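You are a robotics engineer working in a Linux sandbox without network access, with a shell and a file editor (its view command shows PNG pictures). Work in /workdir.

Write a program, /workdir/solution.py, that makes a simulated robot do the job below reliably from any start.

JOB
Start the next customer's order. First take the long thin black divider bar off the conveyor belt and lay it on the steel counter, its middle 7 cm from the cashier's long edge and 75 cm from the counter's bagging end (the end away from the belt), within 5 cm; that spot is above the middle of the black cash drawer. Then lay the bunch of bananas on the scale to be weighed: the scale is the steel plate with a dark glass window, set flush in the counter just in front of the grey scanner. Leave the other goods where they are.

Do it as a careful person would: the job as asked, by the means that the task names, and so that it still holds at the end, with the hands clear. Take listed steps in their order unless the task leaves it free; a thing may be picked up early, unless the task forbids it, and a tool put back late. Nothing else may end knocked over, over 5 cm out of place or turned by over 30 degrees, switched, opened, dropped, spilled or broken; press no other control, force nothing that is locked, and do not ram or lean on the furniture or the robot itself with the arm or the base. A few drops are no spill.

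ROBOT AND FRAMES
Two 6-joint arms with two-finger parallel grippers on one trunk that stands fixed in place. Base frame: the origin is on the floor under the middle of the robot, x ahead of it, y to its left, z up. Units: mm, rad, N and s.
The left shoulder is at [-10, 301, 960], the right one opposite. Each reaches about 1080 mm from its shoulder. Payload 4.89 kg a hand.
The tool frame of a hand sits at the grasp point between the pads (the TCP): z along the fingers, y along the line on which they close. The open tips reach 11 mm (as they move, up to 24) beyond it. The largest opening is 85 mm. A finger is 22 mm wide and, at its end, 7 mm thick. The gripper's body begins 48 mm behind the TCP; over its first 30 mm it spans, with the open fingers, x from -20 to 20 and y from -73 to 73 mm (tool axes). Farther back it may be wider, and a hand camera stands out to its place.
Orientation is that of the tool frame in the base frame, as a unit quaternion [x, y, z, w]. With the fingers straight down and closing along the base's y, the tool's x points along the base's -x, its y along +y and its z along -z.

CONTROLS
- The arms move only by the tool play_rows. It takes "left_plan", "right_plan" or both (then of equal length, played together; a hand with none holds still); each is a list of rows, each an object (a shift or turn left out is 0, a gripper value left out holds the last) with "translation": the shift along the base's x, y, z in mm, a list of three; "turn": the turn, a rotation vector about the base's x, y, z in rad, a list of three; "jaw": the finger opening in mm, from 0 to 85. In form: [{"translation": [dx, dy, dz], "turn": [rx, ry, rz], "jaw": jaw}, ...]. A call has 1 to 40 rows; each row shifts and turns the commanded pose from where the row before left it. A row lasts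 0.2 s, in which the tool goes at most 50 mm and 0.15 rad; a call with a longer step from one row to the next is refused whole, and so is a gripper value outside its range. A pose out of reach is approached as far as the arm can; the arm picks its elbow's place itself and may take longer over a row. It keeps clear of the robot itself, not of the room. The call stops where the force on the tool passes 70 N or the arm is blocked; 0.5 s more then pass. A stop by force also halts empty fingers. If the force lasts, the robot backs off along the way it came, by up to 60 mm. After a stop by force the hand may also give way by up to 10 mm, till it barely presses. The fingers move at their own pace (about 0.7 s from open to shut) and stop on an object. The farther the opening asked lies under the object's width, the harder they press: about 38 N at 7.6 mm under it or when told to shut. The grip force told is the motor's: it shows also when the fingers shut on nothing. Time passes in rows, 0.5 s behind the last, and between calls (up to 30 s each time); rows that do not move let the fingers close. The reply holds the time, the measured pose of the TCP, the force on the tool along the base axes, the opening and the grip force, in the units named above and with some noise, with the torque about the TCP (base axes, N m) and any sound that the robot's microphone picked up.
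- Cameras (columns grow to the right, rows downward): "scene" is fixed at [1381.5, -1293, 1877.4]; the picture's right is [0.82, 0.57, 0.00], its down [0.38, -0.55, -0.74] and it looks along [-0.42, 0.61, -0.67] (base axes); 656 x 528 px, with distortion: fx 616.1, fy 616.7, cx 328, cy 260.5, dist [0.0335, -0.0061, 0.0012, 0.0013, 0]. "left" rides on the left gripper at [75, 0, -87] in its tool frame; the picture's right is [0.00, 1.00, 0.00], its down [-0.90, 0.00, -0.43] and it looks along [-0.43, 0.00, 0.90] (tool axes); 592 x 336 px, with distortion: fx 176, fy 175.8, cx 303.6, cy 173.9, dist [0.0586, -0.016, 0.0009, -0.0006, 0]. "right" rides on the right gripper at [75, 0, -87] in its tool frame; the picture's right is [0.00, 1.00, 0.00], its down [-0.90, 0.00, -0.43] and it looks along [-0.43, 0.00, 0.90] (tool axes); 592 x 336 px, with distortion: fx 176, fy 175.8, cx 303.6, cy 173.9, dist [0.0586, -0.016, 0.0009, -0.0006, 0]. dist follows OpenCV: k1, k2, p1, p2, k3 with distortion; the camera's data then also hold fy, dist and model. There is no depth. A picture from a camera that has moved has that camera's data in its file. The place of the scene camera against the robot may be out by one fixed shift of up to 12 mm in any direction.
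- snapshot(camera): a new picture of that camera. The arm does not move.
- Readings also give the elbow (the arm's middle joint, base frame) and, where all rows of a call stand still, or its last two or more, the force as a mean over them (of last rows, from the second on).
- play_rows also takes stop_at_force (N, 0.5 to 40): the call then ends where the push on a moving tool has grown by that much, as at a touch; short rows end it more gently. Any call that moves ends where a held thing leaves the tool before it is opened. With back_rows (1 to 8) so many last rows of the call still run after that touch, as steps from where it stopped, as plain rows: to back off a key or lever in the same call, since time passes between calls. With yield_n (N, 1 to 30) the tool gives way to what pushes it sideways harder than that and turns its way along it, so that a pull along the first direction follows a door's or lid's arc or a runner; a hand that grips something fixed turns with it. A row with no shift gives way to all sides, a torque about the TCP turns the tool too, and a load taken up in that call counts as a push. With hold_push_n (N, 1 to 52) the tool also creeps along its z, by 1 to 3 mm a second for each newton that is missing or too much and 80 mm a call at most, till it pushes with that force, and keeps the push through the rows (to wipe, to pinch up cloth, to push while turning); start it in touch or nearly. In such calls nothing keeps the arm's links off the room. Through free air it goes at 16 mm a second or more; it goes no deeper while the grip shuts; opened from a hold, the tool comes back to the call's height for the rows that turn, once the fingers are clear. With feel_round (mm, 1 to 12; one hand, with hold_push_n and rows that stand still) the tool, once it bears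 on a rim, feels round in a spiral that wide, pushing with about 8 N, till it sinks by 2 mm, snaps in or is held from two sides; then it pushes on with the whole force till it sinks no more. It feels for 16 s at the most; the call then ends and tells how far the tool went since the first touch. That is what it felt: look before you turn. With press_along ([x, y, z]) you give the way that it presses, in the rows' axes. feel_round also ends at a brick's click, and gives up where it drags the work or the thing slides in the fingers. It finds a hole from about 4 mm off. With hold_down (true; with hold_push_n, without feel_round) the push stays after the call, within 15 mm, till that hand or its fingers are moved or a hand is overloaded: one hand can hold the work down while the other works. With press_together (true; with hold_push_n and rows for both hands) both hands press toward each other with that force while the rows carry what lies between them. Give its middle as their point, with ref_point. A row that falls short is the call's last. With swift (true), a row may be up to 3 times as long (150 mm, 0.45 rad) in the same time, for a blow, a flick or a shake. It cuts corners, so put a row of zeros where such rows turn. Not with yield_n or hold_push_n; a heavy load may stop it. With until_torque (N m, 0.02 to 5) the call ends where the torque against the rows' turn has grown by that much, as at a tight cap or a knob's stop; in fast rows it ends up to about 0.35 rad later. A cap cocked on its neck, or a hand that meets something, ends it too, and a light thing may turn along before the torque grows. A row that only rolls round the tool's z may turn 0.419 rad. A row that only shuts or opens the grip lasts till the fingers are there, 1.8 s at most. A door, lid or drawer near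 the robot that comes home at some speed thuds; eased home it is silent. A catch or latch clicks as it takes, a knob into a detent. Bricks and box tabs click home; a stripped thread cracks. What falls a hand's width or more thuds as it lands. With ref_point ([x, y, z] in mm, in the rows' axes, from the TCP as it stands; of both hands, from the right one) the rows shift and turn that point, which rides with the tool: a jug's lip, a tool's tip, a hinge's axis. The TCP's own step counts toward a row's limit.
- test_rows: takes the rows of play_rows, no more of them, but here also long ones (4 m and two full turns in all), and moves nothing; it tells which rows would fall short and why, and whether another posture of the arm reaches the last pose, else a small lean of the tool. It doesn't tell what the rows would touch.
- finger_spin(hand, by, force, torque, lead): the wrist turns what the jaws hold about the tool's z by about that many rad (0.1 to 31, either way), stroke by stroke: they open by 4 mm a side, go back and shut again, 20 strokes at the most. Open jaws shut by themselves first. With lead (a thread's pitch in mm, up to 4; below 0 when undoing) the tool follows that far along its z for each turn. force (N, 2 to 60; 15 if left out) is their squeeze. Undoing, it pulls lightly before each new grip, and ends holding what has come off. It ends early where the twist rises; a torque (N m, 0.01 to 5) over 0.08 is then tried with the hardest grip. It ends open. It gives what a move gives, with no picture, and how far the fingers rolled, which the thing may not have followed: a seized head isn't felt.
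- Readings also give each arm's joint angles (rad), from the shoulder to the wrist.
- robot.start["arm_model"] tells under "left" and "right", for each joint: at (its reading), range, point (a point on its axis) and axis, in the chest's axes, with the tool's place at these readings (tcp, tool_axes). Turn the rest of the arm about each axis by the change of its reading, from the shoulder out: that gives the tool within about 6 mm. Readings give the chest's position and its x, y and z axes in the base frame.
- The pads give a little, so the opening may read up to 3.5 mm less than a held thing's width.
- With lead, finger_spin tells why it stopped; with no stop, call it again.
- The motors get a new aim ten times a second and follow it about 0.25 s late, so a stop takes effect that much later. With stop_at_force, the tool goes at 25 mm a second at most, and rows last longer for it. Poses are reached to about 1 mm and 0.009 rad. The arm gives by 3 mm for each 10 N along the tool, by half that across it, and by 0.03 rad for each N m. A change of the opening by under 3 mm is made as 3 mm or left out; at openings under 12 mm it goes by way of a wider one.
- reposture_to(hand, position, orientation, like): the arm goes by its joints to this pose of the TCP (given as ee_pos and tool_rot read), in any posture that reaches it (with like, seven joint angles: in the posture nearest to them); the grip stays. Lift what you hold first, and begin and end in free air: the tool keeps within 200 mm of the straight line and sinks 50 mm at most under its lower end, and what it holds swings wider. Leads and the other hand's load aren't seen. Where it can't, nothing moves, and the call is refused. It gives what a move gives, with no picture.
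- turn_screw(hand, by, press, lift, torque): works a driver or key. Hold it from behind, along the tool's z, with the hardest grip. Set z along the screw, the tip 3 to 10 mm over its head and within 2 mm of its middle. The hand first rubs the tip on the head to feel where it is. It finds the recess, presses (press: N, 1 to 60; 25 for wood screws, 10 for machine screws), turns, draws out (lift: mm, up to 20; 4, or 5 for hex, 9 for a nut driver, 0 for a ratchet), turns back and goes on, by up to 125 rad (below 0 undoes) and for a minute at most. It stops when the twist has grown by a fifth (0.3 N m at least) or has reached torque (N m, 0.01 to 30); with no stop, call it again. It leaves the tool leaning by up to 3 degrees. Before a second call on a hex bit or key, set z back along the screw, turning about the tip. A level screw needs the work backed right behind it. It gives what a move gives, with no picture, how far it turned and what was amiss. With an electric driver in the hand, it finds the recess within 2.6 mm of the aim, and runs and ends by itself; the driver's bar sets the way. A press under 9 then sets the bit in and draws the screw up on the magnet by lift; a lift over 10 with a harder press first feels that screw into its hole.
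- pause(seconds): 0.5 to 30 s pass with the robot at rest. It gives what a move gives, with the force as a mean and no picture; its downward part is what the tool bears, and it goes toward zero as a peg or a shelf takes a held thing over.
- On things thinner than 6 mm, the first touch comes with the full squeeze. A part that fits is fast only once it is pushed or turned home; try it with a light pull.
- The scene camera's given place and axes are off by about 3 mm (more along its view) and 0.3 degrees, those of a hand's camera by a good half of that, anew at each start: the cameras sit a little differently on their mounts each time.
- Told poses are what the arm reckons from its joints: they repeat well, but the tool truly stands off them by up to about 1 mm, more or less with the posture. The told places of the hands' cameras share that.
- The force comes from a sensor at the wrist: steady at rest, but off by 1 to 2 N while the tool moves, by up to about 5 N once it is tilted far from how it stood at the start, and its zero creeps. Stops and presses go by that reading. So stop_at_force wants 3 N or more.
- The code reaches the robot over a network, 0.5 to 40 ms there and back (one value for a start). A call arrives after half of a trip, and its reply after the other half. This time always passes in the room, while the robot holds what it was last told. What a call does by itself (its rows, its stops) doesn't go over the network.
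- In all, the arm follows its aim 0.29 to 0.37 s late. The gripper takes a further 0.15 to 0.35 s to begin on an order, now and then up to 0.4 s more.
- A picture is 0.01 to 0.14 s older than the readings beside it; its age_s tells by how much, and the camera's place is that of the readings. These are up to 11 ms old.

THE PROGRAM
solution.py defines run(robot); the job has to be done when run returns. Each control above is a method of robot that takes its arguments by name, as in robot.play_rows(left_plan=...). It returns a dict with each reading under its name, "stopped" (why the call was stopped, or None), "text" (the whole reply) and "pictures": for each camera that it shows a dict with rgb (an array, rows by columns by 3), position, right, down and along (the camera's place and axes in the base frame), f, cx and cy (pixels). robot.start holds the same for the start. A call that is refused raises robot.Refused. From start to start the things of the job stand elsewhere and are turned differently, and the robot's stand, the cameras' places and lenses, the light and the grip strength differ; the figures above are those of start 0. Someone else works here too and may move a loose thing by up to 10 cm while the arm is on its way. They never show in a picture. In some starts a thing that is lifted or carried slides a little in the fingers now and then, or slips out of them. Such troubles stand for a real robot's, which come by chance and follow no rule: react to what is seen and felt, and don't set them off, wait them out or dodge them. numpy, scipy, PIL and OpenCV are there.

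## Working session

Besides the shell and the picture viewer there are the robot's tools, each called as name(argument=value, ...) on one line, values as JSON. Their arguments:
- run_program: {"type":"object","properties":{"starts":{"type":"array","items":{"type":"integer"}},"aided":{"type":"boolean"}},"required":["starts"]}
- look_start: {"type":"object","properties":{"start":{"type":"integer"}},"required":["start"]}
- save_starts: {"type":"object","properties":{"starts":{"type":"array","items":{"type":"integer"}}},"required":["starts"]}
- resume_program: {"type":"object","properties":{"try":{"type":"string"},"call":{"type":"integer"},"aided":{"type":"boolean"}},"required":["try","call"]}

Start 0 reads:
time_s: 0.0
left_ee_pos: [473.9, 20.9, 1170.3]
left_tool_rot: [0.001, 1.0, 0.0, 0.0]
left_force: [0.0, 0.0, 0.0]
left_moment: [0.0, 0.0, 0.0]
left_width: 85.1
left_grip_force: 0.1
left_joint angles: [0.532, 0.162, 0.0, 1.325, 1.485, 1.571, 0.531]
left_elbow: [116.0, 379.1, 1378.9]
right_ee_pos: [404.6, -434.7, 1093.3]
right_tool_rot: [0.0, 1.0, 0.0, 0.0]
right_force: [0.0, 0.0, 0.0]
right_moment: [0.0, 0.0, 0.0]
right_width: 85.1
right_grip_force: 0.0
right_joint angles: [-0.442, -0.422, 0.0, 2.025, 1.602, 1.571, -0.442]
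right_elbow: [-94.0, -339.1, 1348.1]
chest position: [-0.1, -0.0, 959.9]
chest axes: [[1.0, 0.0, 0.0], [0.0, 1.0, 0.0], [0.0, 0.0, 1.0]]
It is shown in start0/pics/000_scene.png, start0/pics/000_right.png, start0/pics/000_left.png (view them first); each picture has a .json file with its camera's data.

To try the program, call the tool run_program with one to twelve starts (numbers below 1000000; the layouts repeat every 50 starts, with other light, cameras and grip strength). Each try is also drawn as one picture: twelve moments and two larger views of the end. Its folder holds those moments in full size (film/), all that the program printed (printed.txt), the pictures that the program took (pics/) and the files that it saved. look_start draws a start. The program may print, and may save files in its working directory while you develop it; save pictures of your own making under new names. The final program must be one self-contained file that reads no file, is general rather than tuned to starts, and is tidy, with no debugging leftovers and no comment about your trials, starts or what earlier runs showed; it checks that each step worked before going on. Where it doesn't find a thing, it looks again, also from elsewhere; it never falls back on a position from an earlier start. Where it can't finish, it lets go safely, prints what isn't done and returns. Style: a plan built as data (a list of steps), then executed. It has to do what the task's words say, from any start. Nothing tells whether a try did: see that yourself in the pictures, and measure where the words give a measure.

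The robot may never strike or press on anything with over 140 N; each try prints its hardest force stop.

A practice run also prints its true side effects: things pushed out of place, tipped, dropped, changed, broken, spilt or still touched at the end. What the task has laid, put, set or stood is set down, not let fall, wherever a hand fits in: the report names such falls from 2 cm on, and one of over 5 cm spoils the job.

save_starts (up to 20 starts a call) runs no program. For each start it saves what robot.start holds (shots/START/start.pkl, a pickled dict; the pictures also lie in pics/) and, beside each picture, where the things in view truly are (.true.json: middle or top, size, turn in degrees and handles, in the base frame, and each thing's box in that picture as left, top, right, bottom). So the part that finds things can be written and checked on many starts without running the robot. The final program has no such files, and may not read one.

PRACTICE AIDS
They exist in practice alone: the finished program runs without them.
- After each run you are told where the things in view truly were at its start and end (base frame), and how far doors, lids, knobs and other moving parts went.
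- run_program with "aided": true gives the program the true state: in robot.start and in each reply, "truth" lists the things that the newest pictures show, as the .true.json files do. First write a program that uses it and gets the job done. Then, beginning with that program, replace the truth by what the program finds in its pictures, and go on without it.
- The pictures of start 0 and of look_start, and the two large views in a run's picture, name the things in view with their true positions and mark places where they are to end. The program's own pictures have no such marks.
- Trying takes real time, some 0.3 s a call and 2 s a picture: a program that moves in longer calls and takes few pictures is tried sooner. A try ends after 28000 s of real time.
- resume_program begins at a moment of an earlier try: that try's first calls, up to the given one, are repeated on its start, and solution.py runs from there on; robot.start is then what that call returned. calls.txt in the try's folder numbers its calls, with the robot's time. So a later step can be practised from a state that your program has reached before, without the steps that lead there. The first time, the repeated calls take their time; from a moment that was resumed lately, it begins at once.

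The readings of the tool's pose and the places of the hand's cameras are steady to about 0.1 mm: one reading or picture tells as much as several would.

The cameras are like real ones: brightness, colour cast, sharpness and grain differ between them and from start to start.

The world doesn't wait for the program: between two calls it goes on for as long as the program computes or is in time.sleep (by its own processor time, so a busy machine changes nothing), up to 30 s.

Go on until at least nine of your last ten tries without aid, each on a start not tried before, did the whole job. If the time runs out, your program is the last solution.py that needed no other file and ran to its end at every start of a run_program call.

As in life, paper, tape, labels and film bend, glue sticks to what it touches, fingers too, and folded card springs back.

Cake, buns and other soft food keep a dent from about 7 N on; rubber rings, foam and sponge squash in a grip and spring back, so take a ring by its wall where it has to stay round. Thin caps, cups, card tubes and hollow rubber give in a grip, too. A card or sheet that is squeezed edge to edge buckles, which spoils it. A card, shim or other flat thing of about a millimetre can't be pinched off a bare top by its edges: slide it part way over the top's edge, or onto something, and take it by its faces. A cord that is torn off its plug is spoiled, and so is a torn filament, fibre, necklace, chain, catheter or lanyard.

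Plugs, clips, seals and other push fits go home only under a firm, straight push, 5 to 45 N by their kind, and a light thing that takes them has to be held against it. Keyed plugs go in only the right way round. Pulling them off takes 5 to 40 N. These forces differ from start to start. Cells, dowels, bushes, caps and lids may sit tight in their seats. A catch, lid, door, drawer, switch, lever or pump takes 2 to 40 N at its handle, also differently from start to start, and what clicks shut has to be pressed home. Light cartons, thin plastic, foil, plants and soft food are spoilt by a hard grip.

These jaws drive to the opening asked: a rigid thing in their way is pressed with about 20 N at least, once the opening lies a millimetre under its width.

```bash
cd /workdir; ls -laR . | head -50; cat start0/pics/*.json; nproc; python3 -V
```

```text
.:
total 16
drwxr-xr-x  4 agent agent 4096 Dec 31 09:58 .
drwxr-xr-x 22 root  root  4096 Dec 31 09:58 ..
drwxr-xr-x  2 agent agent 4096 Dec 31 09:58 pics
drwxr-xr-x  3 agent agent 4096 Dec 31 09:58 start0

./pics:
total 8
drwxr-xr-x 2 agent agent 4096 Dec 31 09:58 .
drwxr-xr-x 4 agent agent 4096 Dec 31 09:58 ..

./start0:
total 12
drwxr-xr-x 3 agent agent 4096 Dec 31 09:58 .
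drwxr-xr-x 4 agent agent 4096 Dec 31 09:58 ..
drwxr-xr-x 2 agent agent 4096 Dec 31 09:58 pics

./start0/pics:
total 1004
drwxr-xr-x 2 agent agent   4096 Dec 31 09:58 .
drwxr-xr-x 3 agent agent   4096 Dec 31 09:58 ..
-rw-r--r-- 1 agent agent    270 Jan  1  1970 000_left.json
-rw-r--r-- 1 agent agent 238805 Jan  1  1970 000_left.png
-rw-r--r-- 1 agent agent    272 Jan  1  1970 000_right.json
-rw-r--r-- 1 agent agent 269434 Jan  1  1970 000_right.png
-rw-r--r-- 1 agent agent    273 Jan  1  1970 000_scene.json
-rw-r--r-- 1 agent agent 495365 Jan  1  1970 000_scene.png
{"position": [399.0, 21.4, 1257.7], "right": [0.0017, 1.0, 0.0013], "down": [0.9027, -0.0021, 0.4301], "along": [0.4301, 0.0004, -0.9027], "f": 176.0, "cx": 303.6, "cy": 173.9, "fy": 175.8, "dist": [0.0586, -0.016, 0.0009, -0.0006, 0], "model": "radial", "age_s": 0.131}{"position": [330.1, -434.8, 1180.7], "right": [0.0007, 1.0, 0.0016], "down": [0.9025, -0.0013, 0.4307], "along": [0.4307, 0.0012, -0.9025], "f": 176.0, "cx": 303.6, "cy": 173.9, "fy": 175.8, "dist": [0.0586, -0.016, 0.0009, -0.0006, 0], "model": "radial", "age_s": 0.111}{"position": [1381.5, -1293.0, 1877.4], "right": [0.824, 0.5666, 0.0], "down": [0.3811, -0.5543, -0.74], "along": [-0.4193, 0.6097, -0.6727], "f": 616.1, "cx": 328.0, "cy": 260.5, "fy": 616.7, "dist": [0.0335, -0.0061, 0.0012, 0.0013, 0], "model": "radial", "age_s": 0.124}2
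Python 3.13.15
```

View /workdir/start0/pics/000_scene.png

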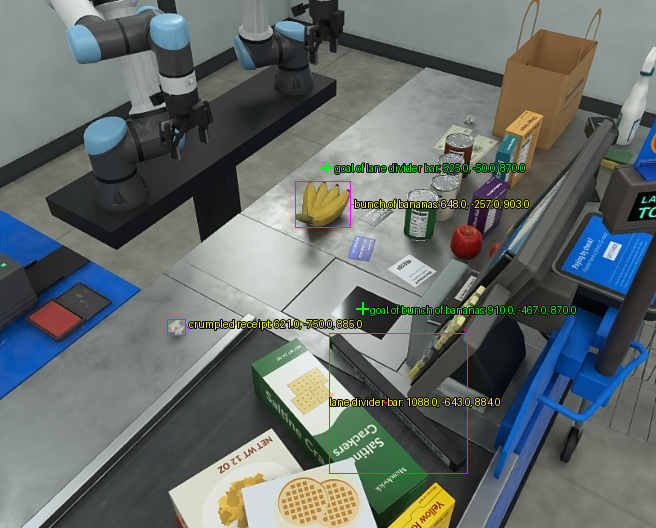

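View /workdir/start0/pics/000_right.png

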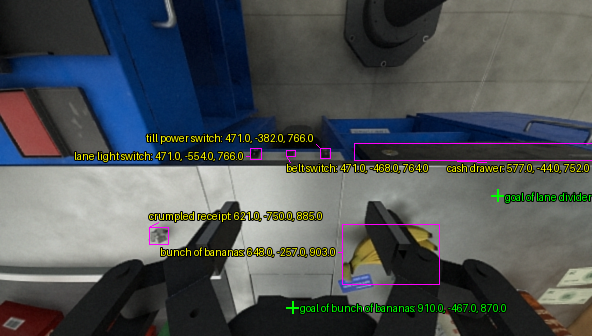

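View /workdir/start0/pics/000_left.png

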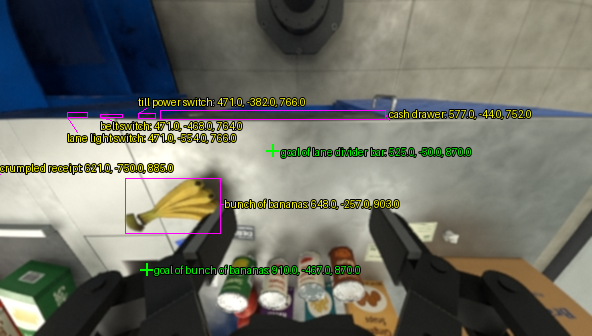

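save_starts(starts=[0,1,2,3,4,5,6,7,8,9,10,11,12,13,14,15,16,17,18,19])

```text
shots/0: start.pkl, pics/000_scene.true.json, pics/000_right.true.json, pics/000_left.true.json
shots/1: start.pkl, pics/000_scene.true.json, pics/000_right.true.json, pics/000_left.true.json
shots/2: start.pkl, pics/000_scene.true.json, pics/000_right.true.json, pics/000_left.true.json
shots/3: start.pkl, pics/000_scene.true.json, pics/000_right.true.json, pics/000_left.true.json
shots/4: start.pkl, pics/000_scene.true.json, pics/000_right.true.json, pics/000_left.true.json
shots/5: start.pkl, pics/000_scene.true.json, pics/000_right.true.json, pics/000_left.true.json
shots/6: start.pkl, pics/000_scene.true.json, pics/000_right.true.json, pics/000_left.true.json
shots/7: start.pkl, pics/000_scene.true.json, pics/000_right.true.json, pics/000_left.true.json
shots/8: start.pkl, pics/000_scene.true.json, pics/000_right.true.json, pics/000_left.true.json
shots/9: start.pkl, pics/000_scene.true.json, pics/000_right.true.json, pics/000_left.true.json
shots/10: start.pkl, pics/000_scene.true.json, pics/000_right.true.json, pics/000_left.true.json
shots/11: start.pkl, pics/000_scene.true.json, pics/000_right.true.json, pics/000_left.true.json
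shots/12: start.pkl, pics/000_scene.true.json, pics/000_right.true.json, pics/000_left.true.json
shots/13: start.pkl, pics/000_scene.true.json, pics/000_right.true.json, pics/000_left.true.json
shots/14: start.pkl, pics/000_scene.true.json, pics/000_right.true.json, pics/000_left.true.json
shots/15: start.pkl, pics/000_scene.true.json, pics/000_right.true.json, pics/000_left.true.json
shots/16: start.pkl, pics/000_scene.true.json, pics/000_right.true.json, pics/000_left.true.json
shots/17: start.pkl, pics/000_scene.true.json, pics/000_right.true.json, pics/000_left.true.json
shots/18: start.pkl, pics/000_scene.true.json, pics/000_right.true.json, pics/000_left.true.json
shots/19: start.pkl, pics/000_scene.true.json, pics/000_right.true.json, pics/000_left.true.json
```

```bash
cd /workdir; ls -la shots/0 shots/0/pics; cat shots/0/pics/*.true.json; python3 -c "
import pickle
d=pickle.load(open('shots/0/start.pkl','rb'))
for k,v in d.items():
    if k=='pictures':
        for c,p in v.items(): print(c,{a:(b if a!='rgb' else b.shape) for a,b in p.items()})
    else: print(k,v)
"; pip list 2>/dev/null
```

```text
shots/0:
total 2200
drwxr-xr-x  3 agent agent    4096 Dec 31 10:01 .
drwxr-xr-x 22 agent agent    4096 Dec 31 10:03 ..
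drwxr-xr-x  2 agent agent    4096 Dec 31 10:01 pics
-rw-r--r--  1 agent agent 2237502 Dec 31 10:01 start.pkl

shots/0/pics:
total 1024
drwxr-xr-x 2 agent agent   4096 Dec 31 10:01 .
drwxr-xr-x 3 agent agent   4096 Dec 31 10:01 ..
-rw-r--r-- 1 agent agent    270 Jan  1  1970 000_left.json
-rw-r--r-- 1 agent agent 232160 Jan  1  1970 000_left.png
-rw-r--r-- 1 agent agent   1656 Jan  1  1970 000_left.true.json
-rw-r--r-- 1 agent agent    272 Jan  1  1970 000_right.json
-rw-r--r-- 1 agent agent 271999 Jan  1  1970 000_right.png
-rw-r--r-- 1 agent agent   1658 Jan  1  1970 000_right.true.json
-rw-r--r-- 1 agent agent    273 Jan  1  1970 000_scene.json
-rw-r--r-- 1 agent agent 506733 Jan  1  1970 000_scene.png
-rw-r--r-- 1 agent agent   1571 Jan  1  1970 000_scene.true.json
{"time_s": 0.0, "things": [{"name": "lane divider bar", "centre": [1088.0, -643.0, 884.0], "size": [360.0, 28.0, 28.0], "yaw": 162.0, "tilt": 0, "foot_top_z": [870.0, 898.0]}, {"name": "front strip", "top": [585.0, -50.0, 870.0], "size": [1100.0, 240.0], "yaw": -90.0}, {"name": "bunch of bananas", "centre": [648.0, -257.0, 903.0], "size": [180.0, 123.0, 66.0], "yaw": -77.0, "tilt": 0, "foot_top_z": [870.0, 936.0], "box": [125, 178, 220, 233]}, {"name": "scale", "top": [910.0, -467.0, 870.0], "size": [200.0, 270.0], "yaw": -90.0}, {"name": "belt switch", "centre": [471.0, -468.0, 764.0], "handles": [[464.0, -468.0, 774.0]], "moves": "turns", "axis": [0.0, 1.0, 0.0], "pivot": [474.0, -468.0, 765.0], "now": -12.0, "shut_open": [-12.0, 12.0], "box": [100, 114, 122, 117]}, {"name": "till power switch", "centre": [471.0, -382.0, 766.0], "handles": [[468.0, -382.0, 777.0]], "moves": "turns", "axis": [0.0, 1.0, 0.0], "pivot": [474.0, -382.0, 765.0], "now": 12.0, "shut_open": [-12.0, 12.0], "box": [138, 113, 155, 118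]}, {"name": "lane light switch", "centre": [471.0, -554.0, 766.0], "handles": [[468.0, -554.0, 777.0]], "moves": "turns", "axis": [0.0, 1.0, 0.0], "pivot": [474.0, -554.0, 765.0], "now": 12.0, "shut_open": [-12.0, 12.0], "box": [67, 112, 87, 117]}, {"name": "crumpled receipt", "centre": [621.0, -750.0, 885.0], "size": [34.0, 35.0, 31.0], "yaw": -90.0, "tilt": 0, "foot_top_z": [870.0, 901.0], "box": [-31, 183, -11, 198]}, {"name": "cash drawer", "centre": [577.0, -44.0, 752.0], "handles": [[469.0, -45.0, 828.0]], "moves": "slides", "axis": [-1.0, 0.0, 0.0], "now": 0.0, "shut_open": [0.0, 310.0], "box": [160, 110, 385, 119]}]}{"time_s": 0.0, "things": [{"name": "lane divider bar", "centre": [1088.0, -643.0, 884.0], "size": [360.0, 28.0, 28.0], "yaw": 162.0, "tilt": 0, "foot_top_z": [870.0, 898.0]}, {"name": "front strip", "top": [585.0, -50.0, 870.0], "size": [1100.0, 240.0], "yaw": -90.0}, {"name": "bunch of bananas", "centre": [648.0, -257.0, 903.0], "size": [180.0, 123.0, 66.0], "yaw": -77.0, "tilt": 0, "foot_top_z": [870.0, 936.0], "box": [342, 224, 439, 284]}, {"name": "scale", "top": [910.0, -467.0, 870.0], "size": [200.0, 270.0], "yaw": -90.0}, {"name": "belt switch", "centre": [471.0, -468.0, 764.0], "handles": [[464.0, -468.0, 774.0]], "moves": "turns", "axis": [0.0, 1.0, 0.0], "pivot": [474.0, -468.0, 765.0], "now": -12.0, "shut_open": [-12.0, 12.0], "box": [286, 150, 295, 156]}, {"name": "till power switch", "centre": [471.0, -382.0, 766.0], "handles": [[468.0, -382.0, 777.0]], "moves": "turns", "axis": [0.0, 1.0, 0.0], "pivot": [474.0, -382.0, 765.0], "now": 12.0, "shut_open": [-12.0, 12.0], "box": [320, 148, 330, 158]}, {"name": "lane light switch", "centre": [471.0, -554.0, 766.0], "handles": [[468.0, -554.0, 777.0]], "moves": "turns", "axis": [0.0, 1.0, 0.0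], "pivot": [474.0, -554.0, 765.0], "now": 12.0, "shut_open": [-12.0, 12.0], "box": [250, 148, 261, 159]}, {"name": "crumpled receipt", "centre": [621.0, -750.0, 885.0], "size": [34.0, 35.0, 31.0], "yaw": -90.0, "tilt": 0, "foot_top_z": [870.0, 901.0], "box": [149, 227, 168, 244]}, {"name": "cash drawer", "centre": [577.0, -44.0, 752.0], "handles": [[469.0, -45.0, 828.0]], "moves": "slides", "axis": [-1.0, 0.0, 0.0], "now": 0.0, "shut_open": [0.0, 310.0], "box": [354, 143, 619, 160]}]}{"time_s": 0.0, "things": [{"name": "lane divider bar", "centre": [1088.0, -643.0, 884.0], "size": [360.0, 28.0, 28.0], "yaw": 162.0, "tilt": 0, "foot_top_z": [870.0, 898.0], "box": [329, 333, 467, 473]}, {"name": "front strip", "top": [585.0, -50.0, 870.0], "size": [1100.0, 240.0], "yaw": -90.0}, {"name": "bunch of bananas", "centre": [648.0, -257.0, 903.0], "size": [180.0, 123.0, 66.0], "yaw": -77.0, "tilt": 0, "foot_top_z": [870.0, 936.0], "box": [295, 181, 350, 227]}, {"name": "scale", "top": [910.0, -467.0, 870.0], "size": [200.0, 270.0], "yaw": -90.0}, {"name": "belt switch", "centre": [471.0, -468.0, 764.0], "handles": [[464.0, -468.0, 774.0]], "moves": "turns", "axis": [0.0, 1.0, 0.0], "pivot": [474.0, -468.0, 765.0], "now": -12.0, "shut_open": [-12.0, 12.0]}, {"name": "till power switch", "centre": [471.0, -382.0, 766.0], "handles": [[468.0, -382.0, 777.0]], "moves": "turns", "axis": [0.0, 1.0, 0.0], "pivot": [474.0, -382.0, 765.0], "now": 12.0, "shut_open": [-12.0, 12.0]}, {"name": "lane light switch", "centre": [471.0, -554.0, 766.0], "handles": [[468.0, -554.0, 777.0]], "moves": "turns", "axis": [0.0, 1.0, 0.0], "pivot": [474.0, -554.0, 765.0], "now": 12.0, "shut_open": [-12.0, 12.0]}, {"name": "crumpled receipt", "centre": [621.0, -750.0, 885.0], "size": [34.0, 35.0, 31.0], "yaw":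 -90.0, "tilt": 0, "foot_top_z": [870.0, 901.0], "box": [167, 319, 185, 335]}, {"name": "cash drawer", "centre": [577.0, -44.0, 752.0], "handles": [[469.0, -45.0, 828.0]], "moves": "slides", "axis": [-1.0, 0.0, 0.0], "now": 0.0, "shut_open": [0.0, 310.0]}]}stopped None
text time_s: 0.0
left_ee_pos: [473.9, 20.9, 1170.3]
left_tool_rot: [0.001, 1.0, 0.0, 0.0]
left_force: [0.0, 0.0, 0.0]
left_moment: [0.0, 0.0, 0.0]
left_width: 85.1
left_grip_force: 0.1
left_joint angles: [0.532, 0.162, 0.0, 1.325, 1.485, 1.571, 0.531]
left_elbow: [116.0, 379.1, 1378.9]
right_ee_pos: [404.6, -434.7, 1093.3]
right_tool_rot: [0.0, 1.0, 0.0, 0.0]
right_force: [0.0, 0.0, 0.0]
right_moment: [0.0, 0.0, 0.0]
right_width: 85.1
right_grip_force: 0.0
right_joint angles: [-0.442, -0.422, 0.0, 2.025, 1.602, 1.571, -0.442]
right_elbow: [-94.0, -339.1, 1348.1]
chest position: [-0.1, -0.0, 959.9]
chest axes: [[1.0, 0.0, 0.0], [0.0, 1.0, 0.0], [0.0, 0.0, 1.0]]
time_s 0.0
left_ee_pos [473.9, 20.9, 1170.3]
left_tool_rot [0.001, 1.0, 0.0, 0.0]
left_force [0.0, 0.0, 0.0]
left_moment [0.0, 0.0, 0.0]
left_width 85.1
left_grip_force 0.1
left_joint angles [0.532, 0.162, 0.0, 1.325, 1.485, 1.571, 0.531]
left_elbow [116.0, 379.1, 1378.9]
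right_ee_pos [404.6, -434.7, 1093.3]
right_tool_rot [0.0, 1.0, 0.0, 0.0]
right_force [0.0, 0.0, 0.0]
right_moment [0.0, 0.0, 0.0]
right_width 85.1
right_grip_force 0.0
right_joint angles [-0.442, -0.422, 0.0, 2.025, 1.602, 1.571, -0.442]
right_elbow [-94.0, -339.1, 1348.1]
chest position [-0.1, -0.0, 959.9]
chest axes [[1.0, 0.0, 0.0], [0.0, 1.0, 0.0], [0.0, 0.0, 1.0]]
scene {'position': array([ 1381.5, -1293. ,  1877.4]), 'right': array([0.824 , 0.5666, 0.    ]), 'down': array([ 0.3811, -0.5543, -0.74  ]), 'along': array([-0.4193,  0.6097, -0.6727]), 'f': 616.1, 'cx': 328.0, 'cy': 260.5, 'fy': 616.7, 'dist': array([ 0.0335, -0.0061,  0.0012,  0.0013,  0.    ]), 'model': 'radial', 'age_s': 0.124, 'rgb': (528, 656, 3)}
right {'position': array([ 330.1, -434.8, 1180.7]), 'right': array([7.0e-04, 1.0e+00, 1.6e-03]), 'down': array([ 0.9025, -0.0013,  0.4307]), 'along': array([ 0.4307,  0.0012, -0.9025]), 'f': 176.0, 'cx': 303.6, 'cy': 173.9, 'fy': 175.8, 'dist': array([ 0.0586, -0.016 ,  0.0009, -0.0006,  0.    ]), 'model': 'radial', 'age_s': 0.111, 'rgb': (336, 592, 3)}
left {'position': array([ 399. ,   21.4, 1257.7]), 'right': array([0.0017, 1.    , 0.0013]), 'down': array([ 0.9027, -0.0021,  0.4301]), 'along': array([ 4.301e-01,  4.000e-04, -9.027e-01]), 'f': 176.0, 'cx': 303.6, 'cy': 173.9, 'fy': 175.8, 'dist': array([ 0.0586, -0.016 ,  0.0009, -0.0006,  0.    ]), 'model': 'radial', 'age_s': 0.131, 'rgb': (336, 592, 3)}
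arm_model {'left': {'at': [0.53163, 0.16214, 0.0, 1.32436, 1.48615, 1.5701, 0.53075], 'range': [[-2.96706, 2.96706], [-1.65806, 1.95477], [0.0, 0.0], [0.03491, 2.86234], [-1.15192, 4.76475], [-2.96706, 2.96706], [-3.05433, 3.05433]], 'point': [[60.0, 420.0, 0.0], [-10.0, 301.0, 0.0], [-10.0, 301.0, 0.0], [115.6, 379.2, 419.4], [452.3, 181.2, 452.4], [387.9, 71.7, 452.4], [474.1, 21.0, 352.3]], 'axis': [[0.0, 0.0, -1.0], [0.5069, 0.862, 0.0], [0.0, 0.0, 0.0], [0.5069, 0.862, 0.0], [-0.5069, -0.862, 0.0], [0.862, -0.5069, -0.0006], [0.0008, 0.0003, 1.0]], 'slides': [False, False, False, False, False, False, False], 'tcp': [473.9, 20.9, 210.3], 'tool_axes': [[-1.0, 0.0009, 0.0008], [0.0009, 1.0, -0.0003], [-0.0008, -0.0003, -1.0]]}, 'right': {'at': [-0.44174, -0.42167, 0.0, 2.02388, 1.60204, 1.57045, -0.44209], 'range': [[-2.96706, 2.96706], [-1.65806, 1.95477], [0.0, 0.0], [0.03491, 2.86234], [-1.15192, 4.76475], [-2.96706, 2.96706], [-3.05433, 3.05433]], 'point': [[60.0, -420.0, 0.0], [119.0, -295.2, 0.0], [119.0, -295.2, 0.0], [-94.3, -339.3, 387.8], [259.9, -506.8, 375.5], [314.2, -392.0, 375.5], [404.6, -434.7, 275.5]], 'axis': [[0.0, 0.0, 1.0], [0.4275, 0.904, 0.0], [0.0, 0.0, 0.0], [0.4275, 0.904, 0.0], [-0.4275, -0.904, 0.0], [-0.904, 0.4275, 0.0002], [0.0, 0.0003, -1.0]], 'slides': [False, False, False, False, False, False, False], 'tcp': [404.6, -434.6, 133.4], 'tool_axes': [[-1.0, -0.0003, 0.0], [-0.0003, 1.0, 0.0003], [0.0, 0.0003, -1.0]]}}
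```

```bash
cd /workdir; cat > tab.py <<'E'
import json,pickle,sys,glob,os
import numpy as np
for s in sorted(int(x) for x in os.listdir('shots')):
    d=pickle.load(open(f'shots/{s}/start.pkl','rb'))
    T={}
    for c in ('scene','left','right'):
        for t in json.load(open(f'shots/{s}/pics/000_{c}.true.json'))['things']: T[t['name']]=t
    f=lambda n:(T[n].get('centre',T[n].get('top')),T[n].get('size'),T[n].get('yaw')) if n in T else None
    g=lambda n:str(f(n)).replace('.0','')
    p=d['pictures']['scene']
    print(s,'bar',g('lane divider bar'),'ban',g('bunch of bananas'),'strip',g('front strip'),'scale',g('scale'),'drw',g('cash drawer'))
    print('      ',p['position'],p['along'],p['f'],p['rgb'].shape,d['pictures']['right']['f'],d['pictures']['right']['rgb'].shape,d['left_ee_pos'],d['right_ee_pos'],d['chest position'],[n for n in T if n not in('lane divider bar','bunch of bananas','front strip','scale','cash drawer') and 'switch' not in n])
E
python3 tab.py; python3 -c "
from PIL import Image
for k in range(0,20,6):
    im=Image.new('RGB',(656*3,528*2))
    for i in range(6):
        if k+i<20: im.paste(Image.open(f'shots/{k+i}/pics/000_scene.png'),(656*(i%3),528*(i//3)))
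    im.save(f'/tmp/m{k}.png')
"
```

```text
0 bar ([1088, -643, 884], [360, 28, 28], 162) ban ([648, -257, 903], [180, 123, 66], -77) strip ([585, -50, 870], [1100, 240], -90) scale ([910, -467, 870], [200, 270], -90) drw ([577, -44, 752], None, None)
       [ 1381.5 -1293.   1877.4] [-0.4193  0.6097 -0.6727] 616.1 (528, 656, 3) 176.0 (336, 592, 3) [473.9, 20.9, 1170.3] [404.6, -434.7, 1093.3] [-0.1, -0.0, 959.9] ['crumpled receipt']
1 bar ([1088, -593, 884], [360, 28, 28], 162) ban ([672, -227, 903], [180, 123, 66], -1) strip ([585, 0, 870], [1100, 240], -90) scale ([910, -417, 870], [200, 270], -90) drw ([577, 6, 752], None, None)
       [  12.8 -394.9 1927.8] [ 0.5569  0.2357 -0.7964] 487.4 (528, 656, 3) 176.0 (336, 592, 3) [474.1, -22.5, 1120.4] [564.3, -550.1, 1096.5] [-0.0, -0.1, 959.9] ['crumpled receipt', 'ink pad', 'grey bank card', 'scale platter', 'blue gift card']
2 bar ([988, -593, 884], [360, 28, 28], 162) ban ([542, -204, 903], [180, 123, 66], -107) strip ([485, 0, 870], [1100, 240], -90) scale ([810, -417, 870], [200, 270], -90) drw None
       [1127.2 -952.2 2250.3] [-0.2993  0.4004 -0.8661] 535.7 (528, 656, 3) 176.0 (336, 592, 3) [473.2, 37.6, 1111.9] [494.1, -463.4, 1159.6] [-0.1, 0.2, 960.0] ['grey bank card', 'tomato soup can', 'baked beans can', 'crumpled receipt', 'sweet corn can', 'blue gift card', 'twenty dollar bill', 'scale platter']
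3 bar ([1038, -593, 884], [360, 28, 28], 162) ban ([595, -188, 903], [180, 123, 66], -89) strip ([535, 0, 870], [1100, 240], -90) scale ([860, -417, 870], [200, 270], -90) drw ([527, 6, 752], None, None)
       [-141.7 -441.1 2291.7] [ 0.4924  0.2114 -0.8443] 626.3 (528, 656, 3) 176.0 (336, 592, 3) [473.1, 32.4, 1180.3] [422.3, -440.8, 1139.4] [-0.0, -0.1, 960.2] ['crumpled receipt', 'grey bank card', 'tomato soup can', 'baked beans can']
4 bar ([1088, -593, 884], [360, 28, 28], 162) ban ([661, -225, 903], [180, 123, 66], -4) strip ([585, 0, 870], [1100, 240], -90) scale ([910, -417, 870], [200, 270], -90) drw ([577, 6, 752], None, None)
       [  984.3 -1006.2  1778.5] [-0.1761  0.6034 -0.7778] 483.2 (528, 656, 3) 176.0 (336, 592, 3) [560.4, 1.8, 1094.2] [399.2, -448.5, 1145.7] [-0.1, 0.0, 959.9] ['grey bank card', 'tomato soup can', 'baked beans can', 'sweet corn can', 'blue gift card', 'crumpled receipt', 'ink pad']
5 bar ([1088, -643, 884], [360, 28, 28], 162) ban ([658, -238, 903], [180, 123, 66], 97) strip ([585, -50, 870], [1100, 240], -90) scale ([910, -467, 870], [200, 270], -90) drw ([577, -44, 752], None, None)
       [ 1065.8 -1056.9  1754.4] [-0.2293  0.6031 -0.764 ] 466.1 (528, 656, 3) 176.0 (336, 592, 3) [471.3, -53.1, 1127.5] [473.1, -531.9, 1075.0] [0.1, 0.1, 960.1] ['crumpled receipt', 'ink pad', 'grey bank card']
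6 bar ([1088, -593, 884], [360, 28, 28], 162) ban ([642, -176, 903], [180, 123, 66], 98) strip ([585, 0, 870], [1100, 240], -90) scale ([910, -417, 870], [200, 270], -90) drw ([577, 6, 752], None, None)
       [1551.3 -663.5 2262.8] [-0.4424  0.2646 -0.8569] 536.6 (528, 656, 3) 176.0 (336, 592, 3) [558.6, 48.2, 1090.1] [531.1, -440.8, 1134.5] [-0.1, 0.2, 959.9] ['grey bank card', 'tomato soup can', 'baked beans can', 'crumpled receipt', 'sweet corn can', 'twenty dollar bill', 'blue gift card']
7 bar ([988, -593, 884], [360, 28, 28], 162) ban ([543, -201, 903], [180, 123, 66], 74) strip ([485, 0, 870], [1100, 240], -90) scale ([810, -417, 870], [200, 270], -90) drw None
       [ 643.6 -796.3 2013.4] [ 0.0519  0.4415 -0.8958] 550.2 (528, 656, 3) 176.0 (336, 592, 3) [473.8, -10.1, 1153.8] [563.6, -503.9, 1103.5] [0.0, -0.1, 960.0] ['crumpled receipt', 'grey bank card', 'scale platter', 'blue gift card', 'tomato soup can', 'sweet corn can', 'baked beans can', 'coupon slip']
8 bar ([1038, -593, 884], [360, 28, 28], 162) ban ([591, -212, 903], [180, 123, 66], -100) strip ([535, 0, 870], [1100, 240], -90) scale ([860, -417, 870], [200, 270], -90) drw ([527, 6, 752], None, None)
       [1331.2 -817.1 1780.5] [-0.4968  0.3794 -0.7806] 410.6 (528, 656, 3) 176.0 (336, 592, 3) [473.8, 15.4, 1139.5] [410.1, -494.8, 1085.9] [0.1, 0.2, 960.1] ['crumpled receipt', 'grey bank card', 'ink pad', 'tomato soup can', 'baked beans can', 'printer test key', 'sweet corn can']
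9 bar ([1038, -593, 884], [360, 28, 28], 162) ban ([609, -190, 903], [180, 123, 66], -86) strip ([535, 0, 870], [1100, 240], -90) scale ([860, -417, 870], [200, 270], -90) drw ([527, 6, 752], None, None)
       [1321.5 -493.8 2011.2] [-0.4085  0.1881 -0.8931] 398.2 (528, 656, 3) 176.0 (336, 592, 3) [472.3, 38.3, 1104.0] [430.2, -435.8, 1105.3] [-0.1, 0.0, 960.0] ['grey bank card', 'crumpled receipt', 'tomato soup can', 'baked beans can', 'sweet corn can', 'blue gift card', 'ink pad']
10 bar ([1038, -643, 884], [360, 28, 28], 162) ban ([592, -237, 903], [180, 123, 66], 72) strip ([535, -50, 870], [1100, 240], -90) scale ([860, -467, 870], [200, 270], -90) drw ([527, -44, 752], None, None)
       [ 1058.7 -1427.6  1831.9] [-0.1894  0.7516 -0.6319] 704.6 (528, 656, 3) 176.0 (336, 592, 3) [474.2, -5.3, 1105.1] [494.8, -586.8, 1175.4] [-0.0, 0.1, 960.0] ['crumpled receipt', 'grey bank card', 'tomato soup can', 'baked beans can', 'ink pad', 'sweet corn can']
11 bar ([1088, -593, 884], [360, 28, 28], 162) ban ([647, -189, 903], [180, 123, 66], 90) strip ([585, 0, 870], [1100, 240], -90) scale ([910, -417, 870], [200, 270], -90) drw ([577, 6, 752], None, None)
       [1375.2 -916.5 1669.2] [-0.5349  0.4453 -0.7181] 419.4 (528, 656, 3) 176.0 (336, 592, 3) [473.1, 30.0, 1176.1] [485.8, -549.8, 1182.1] [0.1, 0.2, 959.9] ['crumpled receipt', 'ink pad', 'printer test key', 'grey bank card']
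12 bar ([1038, -643, 884], [360, 28, 28], 162) ban ([606, -234, 903], [180, 123, 66], 83) strip ([535, -50, 870], [1100, 240], -90) scale ([860, -467, 870], [200, 270], -90) drw ([527, -44, 752], None, None)
       [ 1183.1 -1165.5  2110.5] [-0.3106  0.5169 -0.7977] 569.1 (528, 656, 3) 176.0 (336, 592, 3) [469.9, -63.6, 1152.8] [470.5, -536.4, 1150.1] [0.0, -0.0, 960.1] ['crumpled receipt', 'grey bank card', 'tomato soup can', 'ink pad', 'sweet corn can', 'baked beans can']
13 bar ([1038, -643, 884], [360, 28, 28], 162) ban ([592, -239, 903], [180, 123, 66], 69) strip ([535, -50, 870], [1100, 240], -90) scale ([860, -467, 870], [200, 270], -90) drw ([527, -44, 752], None, None)
       [1157.8 -731.4 1997.9] [-0.3917  0.3293 -0.8592] 485.5 (528, 656, 3) 176.0 (336, 592, 3) [474.5, -0.7, 1131.8] [503.2, -548.5, 1078.0] [-0.1, -0.1, 959.8] ['crumpled receipt', 'grey bank card', 'ink pad', 'baked beans can', 'tomato soup can', 'blue gift card', 'scale platter', 'sweet corn can']
14 bar ([1038, -593, 884], [360, 28, 28], 162) ban ([597, -186, 903], [180, 123, 66], 89) strip ([535, 0, 870], [1100, 240], -90) scale ([860, -417, 870], [200, 270], -90) drw ([527, 6, 752], None, None)
       [  937.8 -1096.7  1646.4] [-0.0801  0.7349 -0.6734] 580.5 (528, 656, 3) 176.0 (336, 592, 3) [474.1, -20.2, 1141.4] [545.1, -491.2, 1122.7] [-0.1, 0.1, 960.1] ['crumpled receipt', 'grey bank card', 'blue gift card', 'scale platter', 'tomato soup can', 'sweet corn can', 'baked beans can']
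15 bar ([988, -593, 884], [360, 28, 28], 162) ban ([552, -228, 903], [180, 123, 66], 176) strip ([485, 0, 870], [1100, 240], -90) scale ([810, -417, 870], [200, 270], -90) drw ([477, 6, 752], None, None)
       [ 814.3 -750.8 2037. ] [-0.1802  0.4134 -0.8925] 488.5 (528, 656, 3) 176.0 (336, 592, 3) [474.2, 17.2, 1137.7] [419.4, -527.5, 1163.4] [0.2, 0.1, 960.0] ['crumpled receipt', 'grey bank card', 'tomato soup can', 'baked beans can', 'sweet corn can', 'ink pad', 'blue gift card']
16 bar ([1038, -643, 884], [360, 28, 28], 162) ban ([599, -234, 903], [180, 123, 66], 103) strip ([535, -50, 870], [1100, 240], -90) scale ([860, -467, 870], [200, 270], -90) drw ([527, -44, 752], None, None)
       [  841.5 -1048.2  1815.9] [-0.0287  0.6251 -0.78  ] 563.6 (528, 656, 3) 176.0 (336, 592, 3) [473.2, -32.7, 1110.2] [463.0, -443.3, 1078.7] [0.1, -0.1, 960.1] ['grey bank card', 'crumpled receipt', 'blue gift card', 'tomato soup can', 'baked beans can', 'sweet corn can']
17 bar ([1088, -593, 884], [360, 28, 28], 162) ban ([642, -217, 903], [180, 123, 66], 104) strip ([585, 0, 870], [1100, 240], -90) scale ([910, -417, 870], [200, 270], -90) drw ([577, 6, 752], None, None)
       [ 1282.4 -1667.7  2056.7] [-0.2934  0.7528 -0.5892] 704.6 (528, 656, 3) 176.0 (336, 592, 3) [473.6, -23.7, 1151.6] [545.4, -467.5, 1155.5] [0.1, -0.1, 960.0] ['crumpled receipt', 'grey bank card', 'blue gift card']
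18 bar ([1088, -643, 884], [360, 28, 28], 162) ban ([653, -270, 903], [180, 123, 66], 103) strip ([585, -50, 870], [1100, 240], -90) scale ([910, -467, 870], [200, 270], -90) drw None
       [1023.8 -920.  1919.3] [-0.2725  0.4895 -0.8283] 504.2 (528, 656, 3) 176.0 (336, 592, 3) [559.5, -34.6, 1087.1] [532.1, -567.7, 1111.6] [0.0, 0.1, 960.0] ['crumpled receipt', 'grey bank card', 'tomato soup can', 'baked beans can', 'sweet corn can', 'ink pad', 'blue gift card', 'twenty dollar bill']
19 bar ([1038, -643, 884], [360, 28, 28], 162) ban ([597, -243, 903], [180, 123, 66], -108) strip ([535, -50, 870], [1100, 240], -90) scale ([860, -467, 870], [200, 270], -90) drw ([527, -44, 752], None, None)
       [1227.  -949.2 1772.5] [-0.4437  0.4319 -0.7852] 406.0 (528, 656, 3) 176.0 (336, 592, 3) [559.9, -19.7, 1081.9] [462.0, -587.2, 1127.1] [-0.2, -0.0, 960.0] ['grey bank card', 'tomato soup can', 'crumpled receipt', 'baked beans can', 'sweet corn can', 'ink pad', 'blue gift card', 'twenty dollar bill', 'macaroni box', 'raisin box']
```

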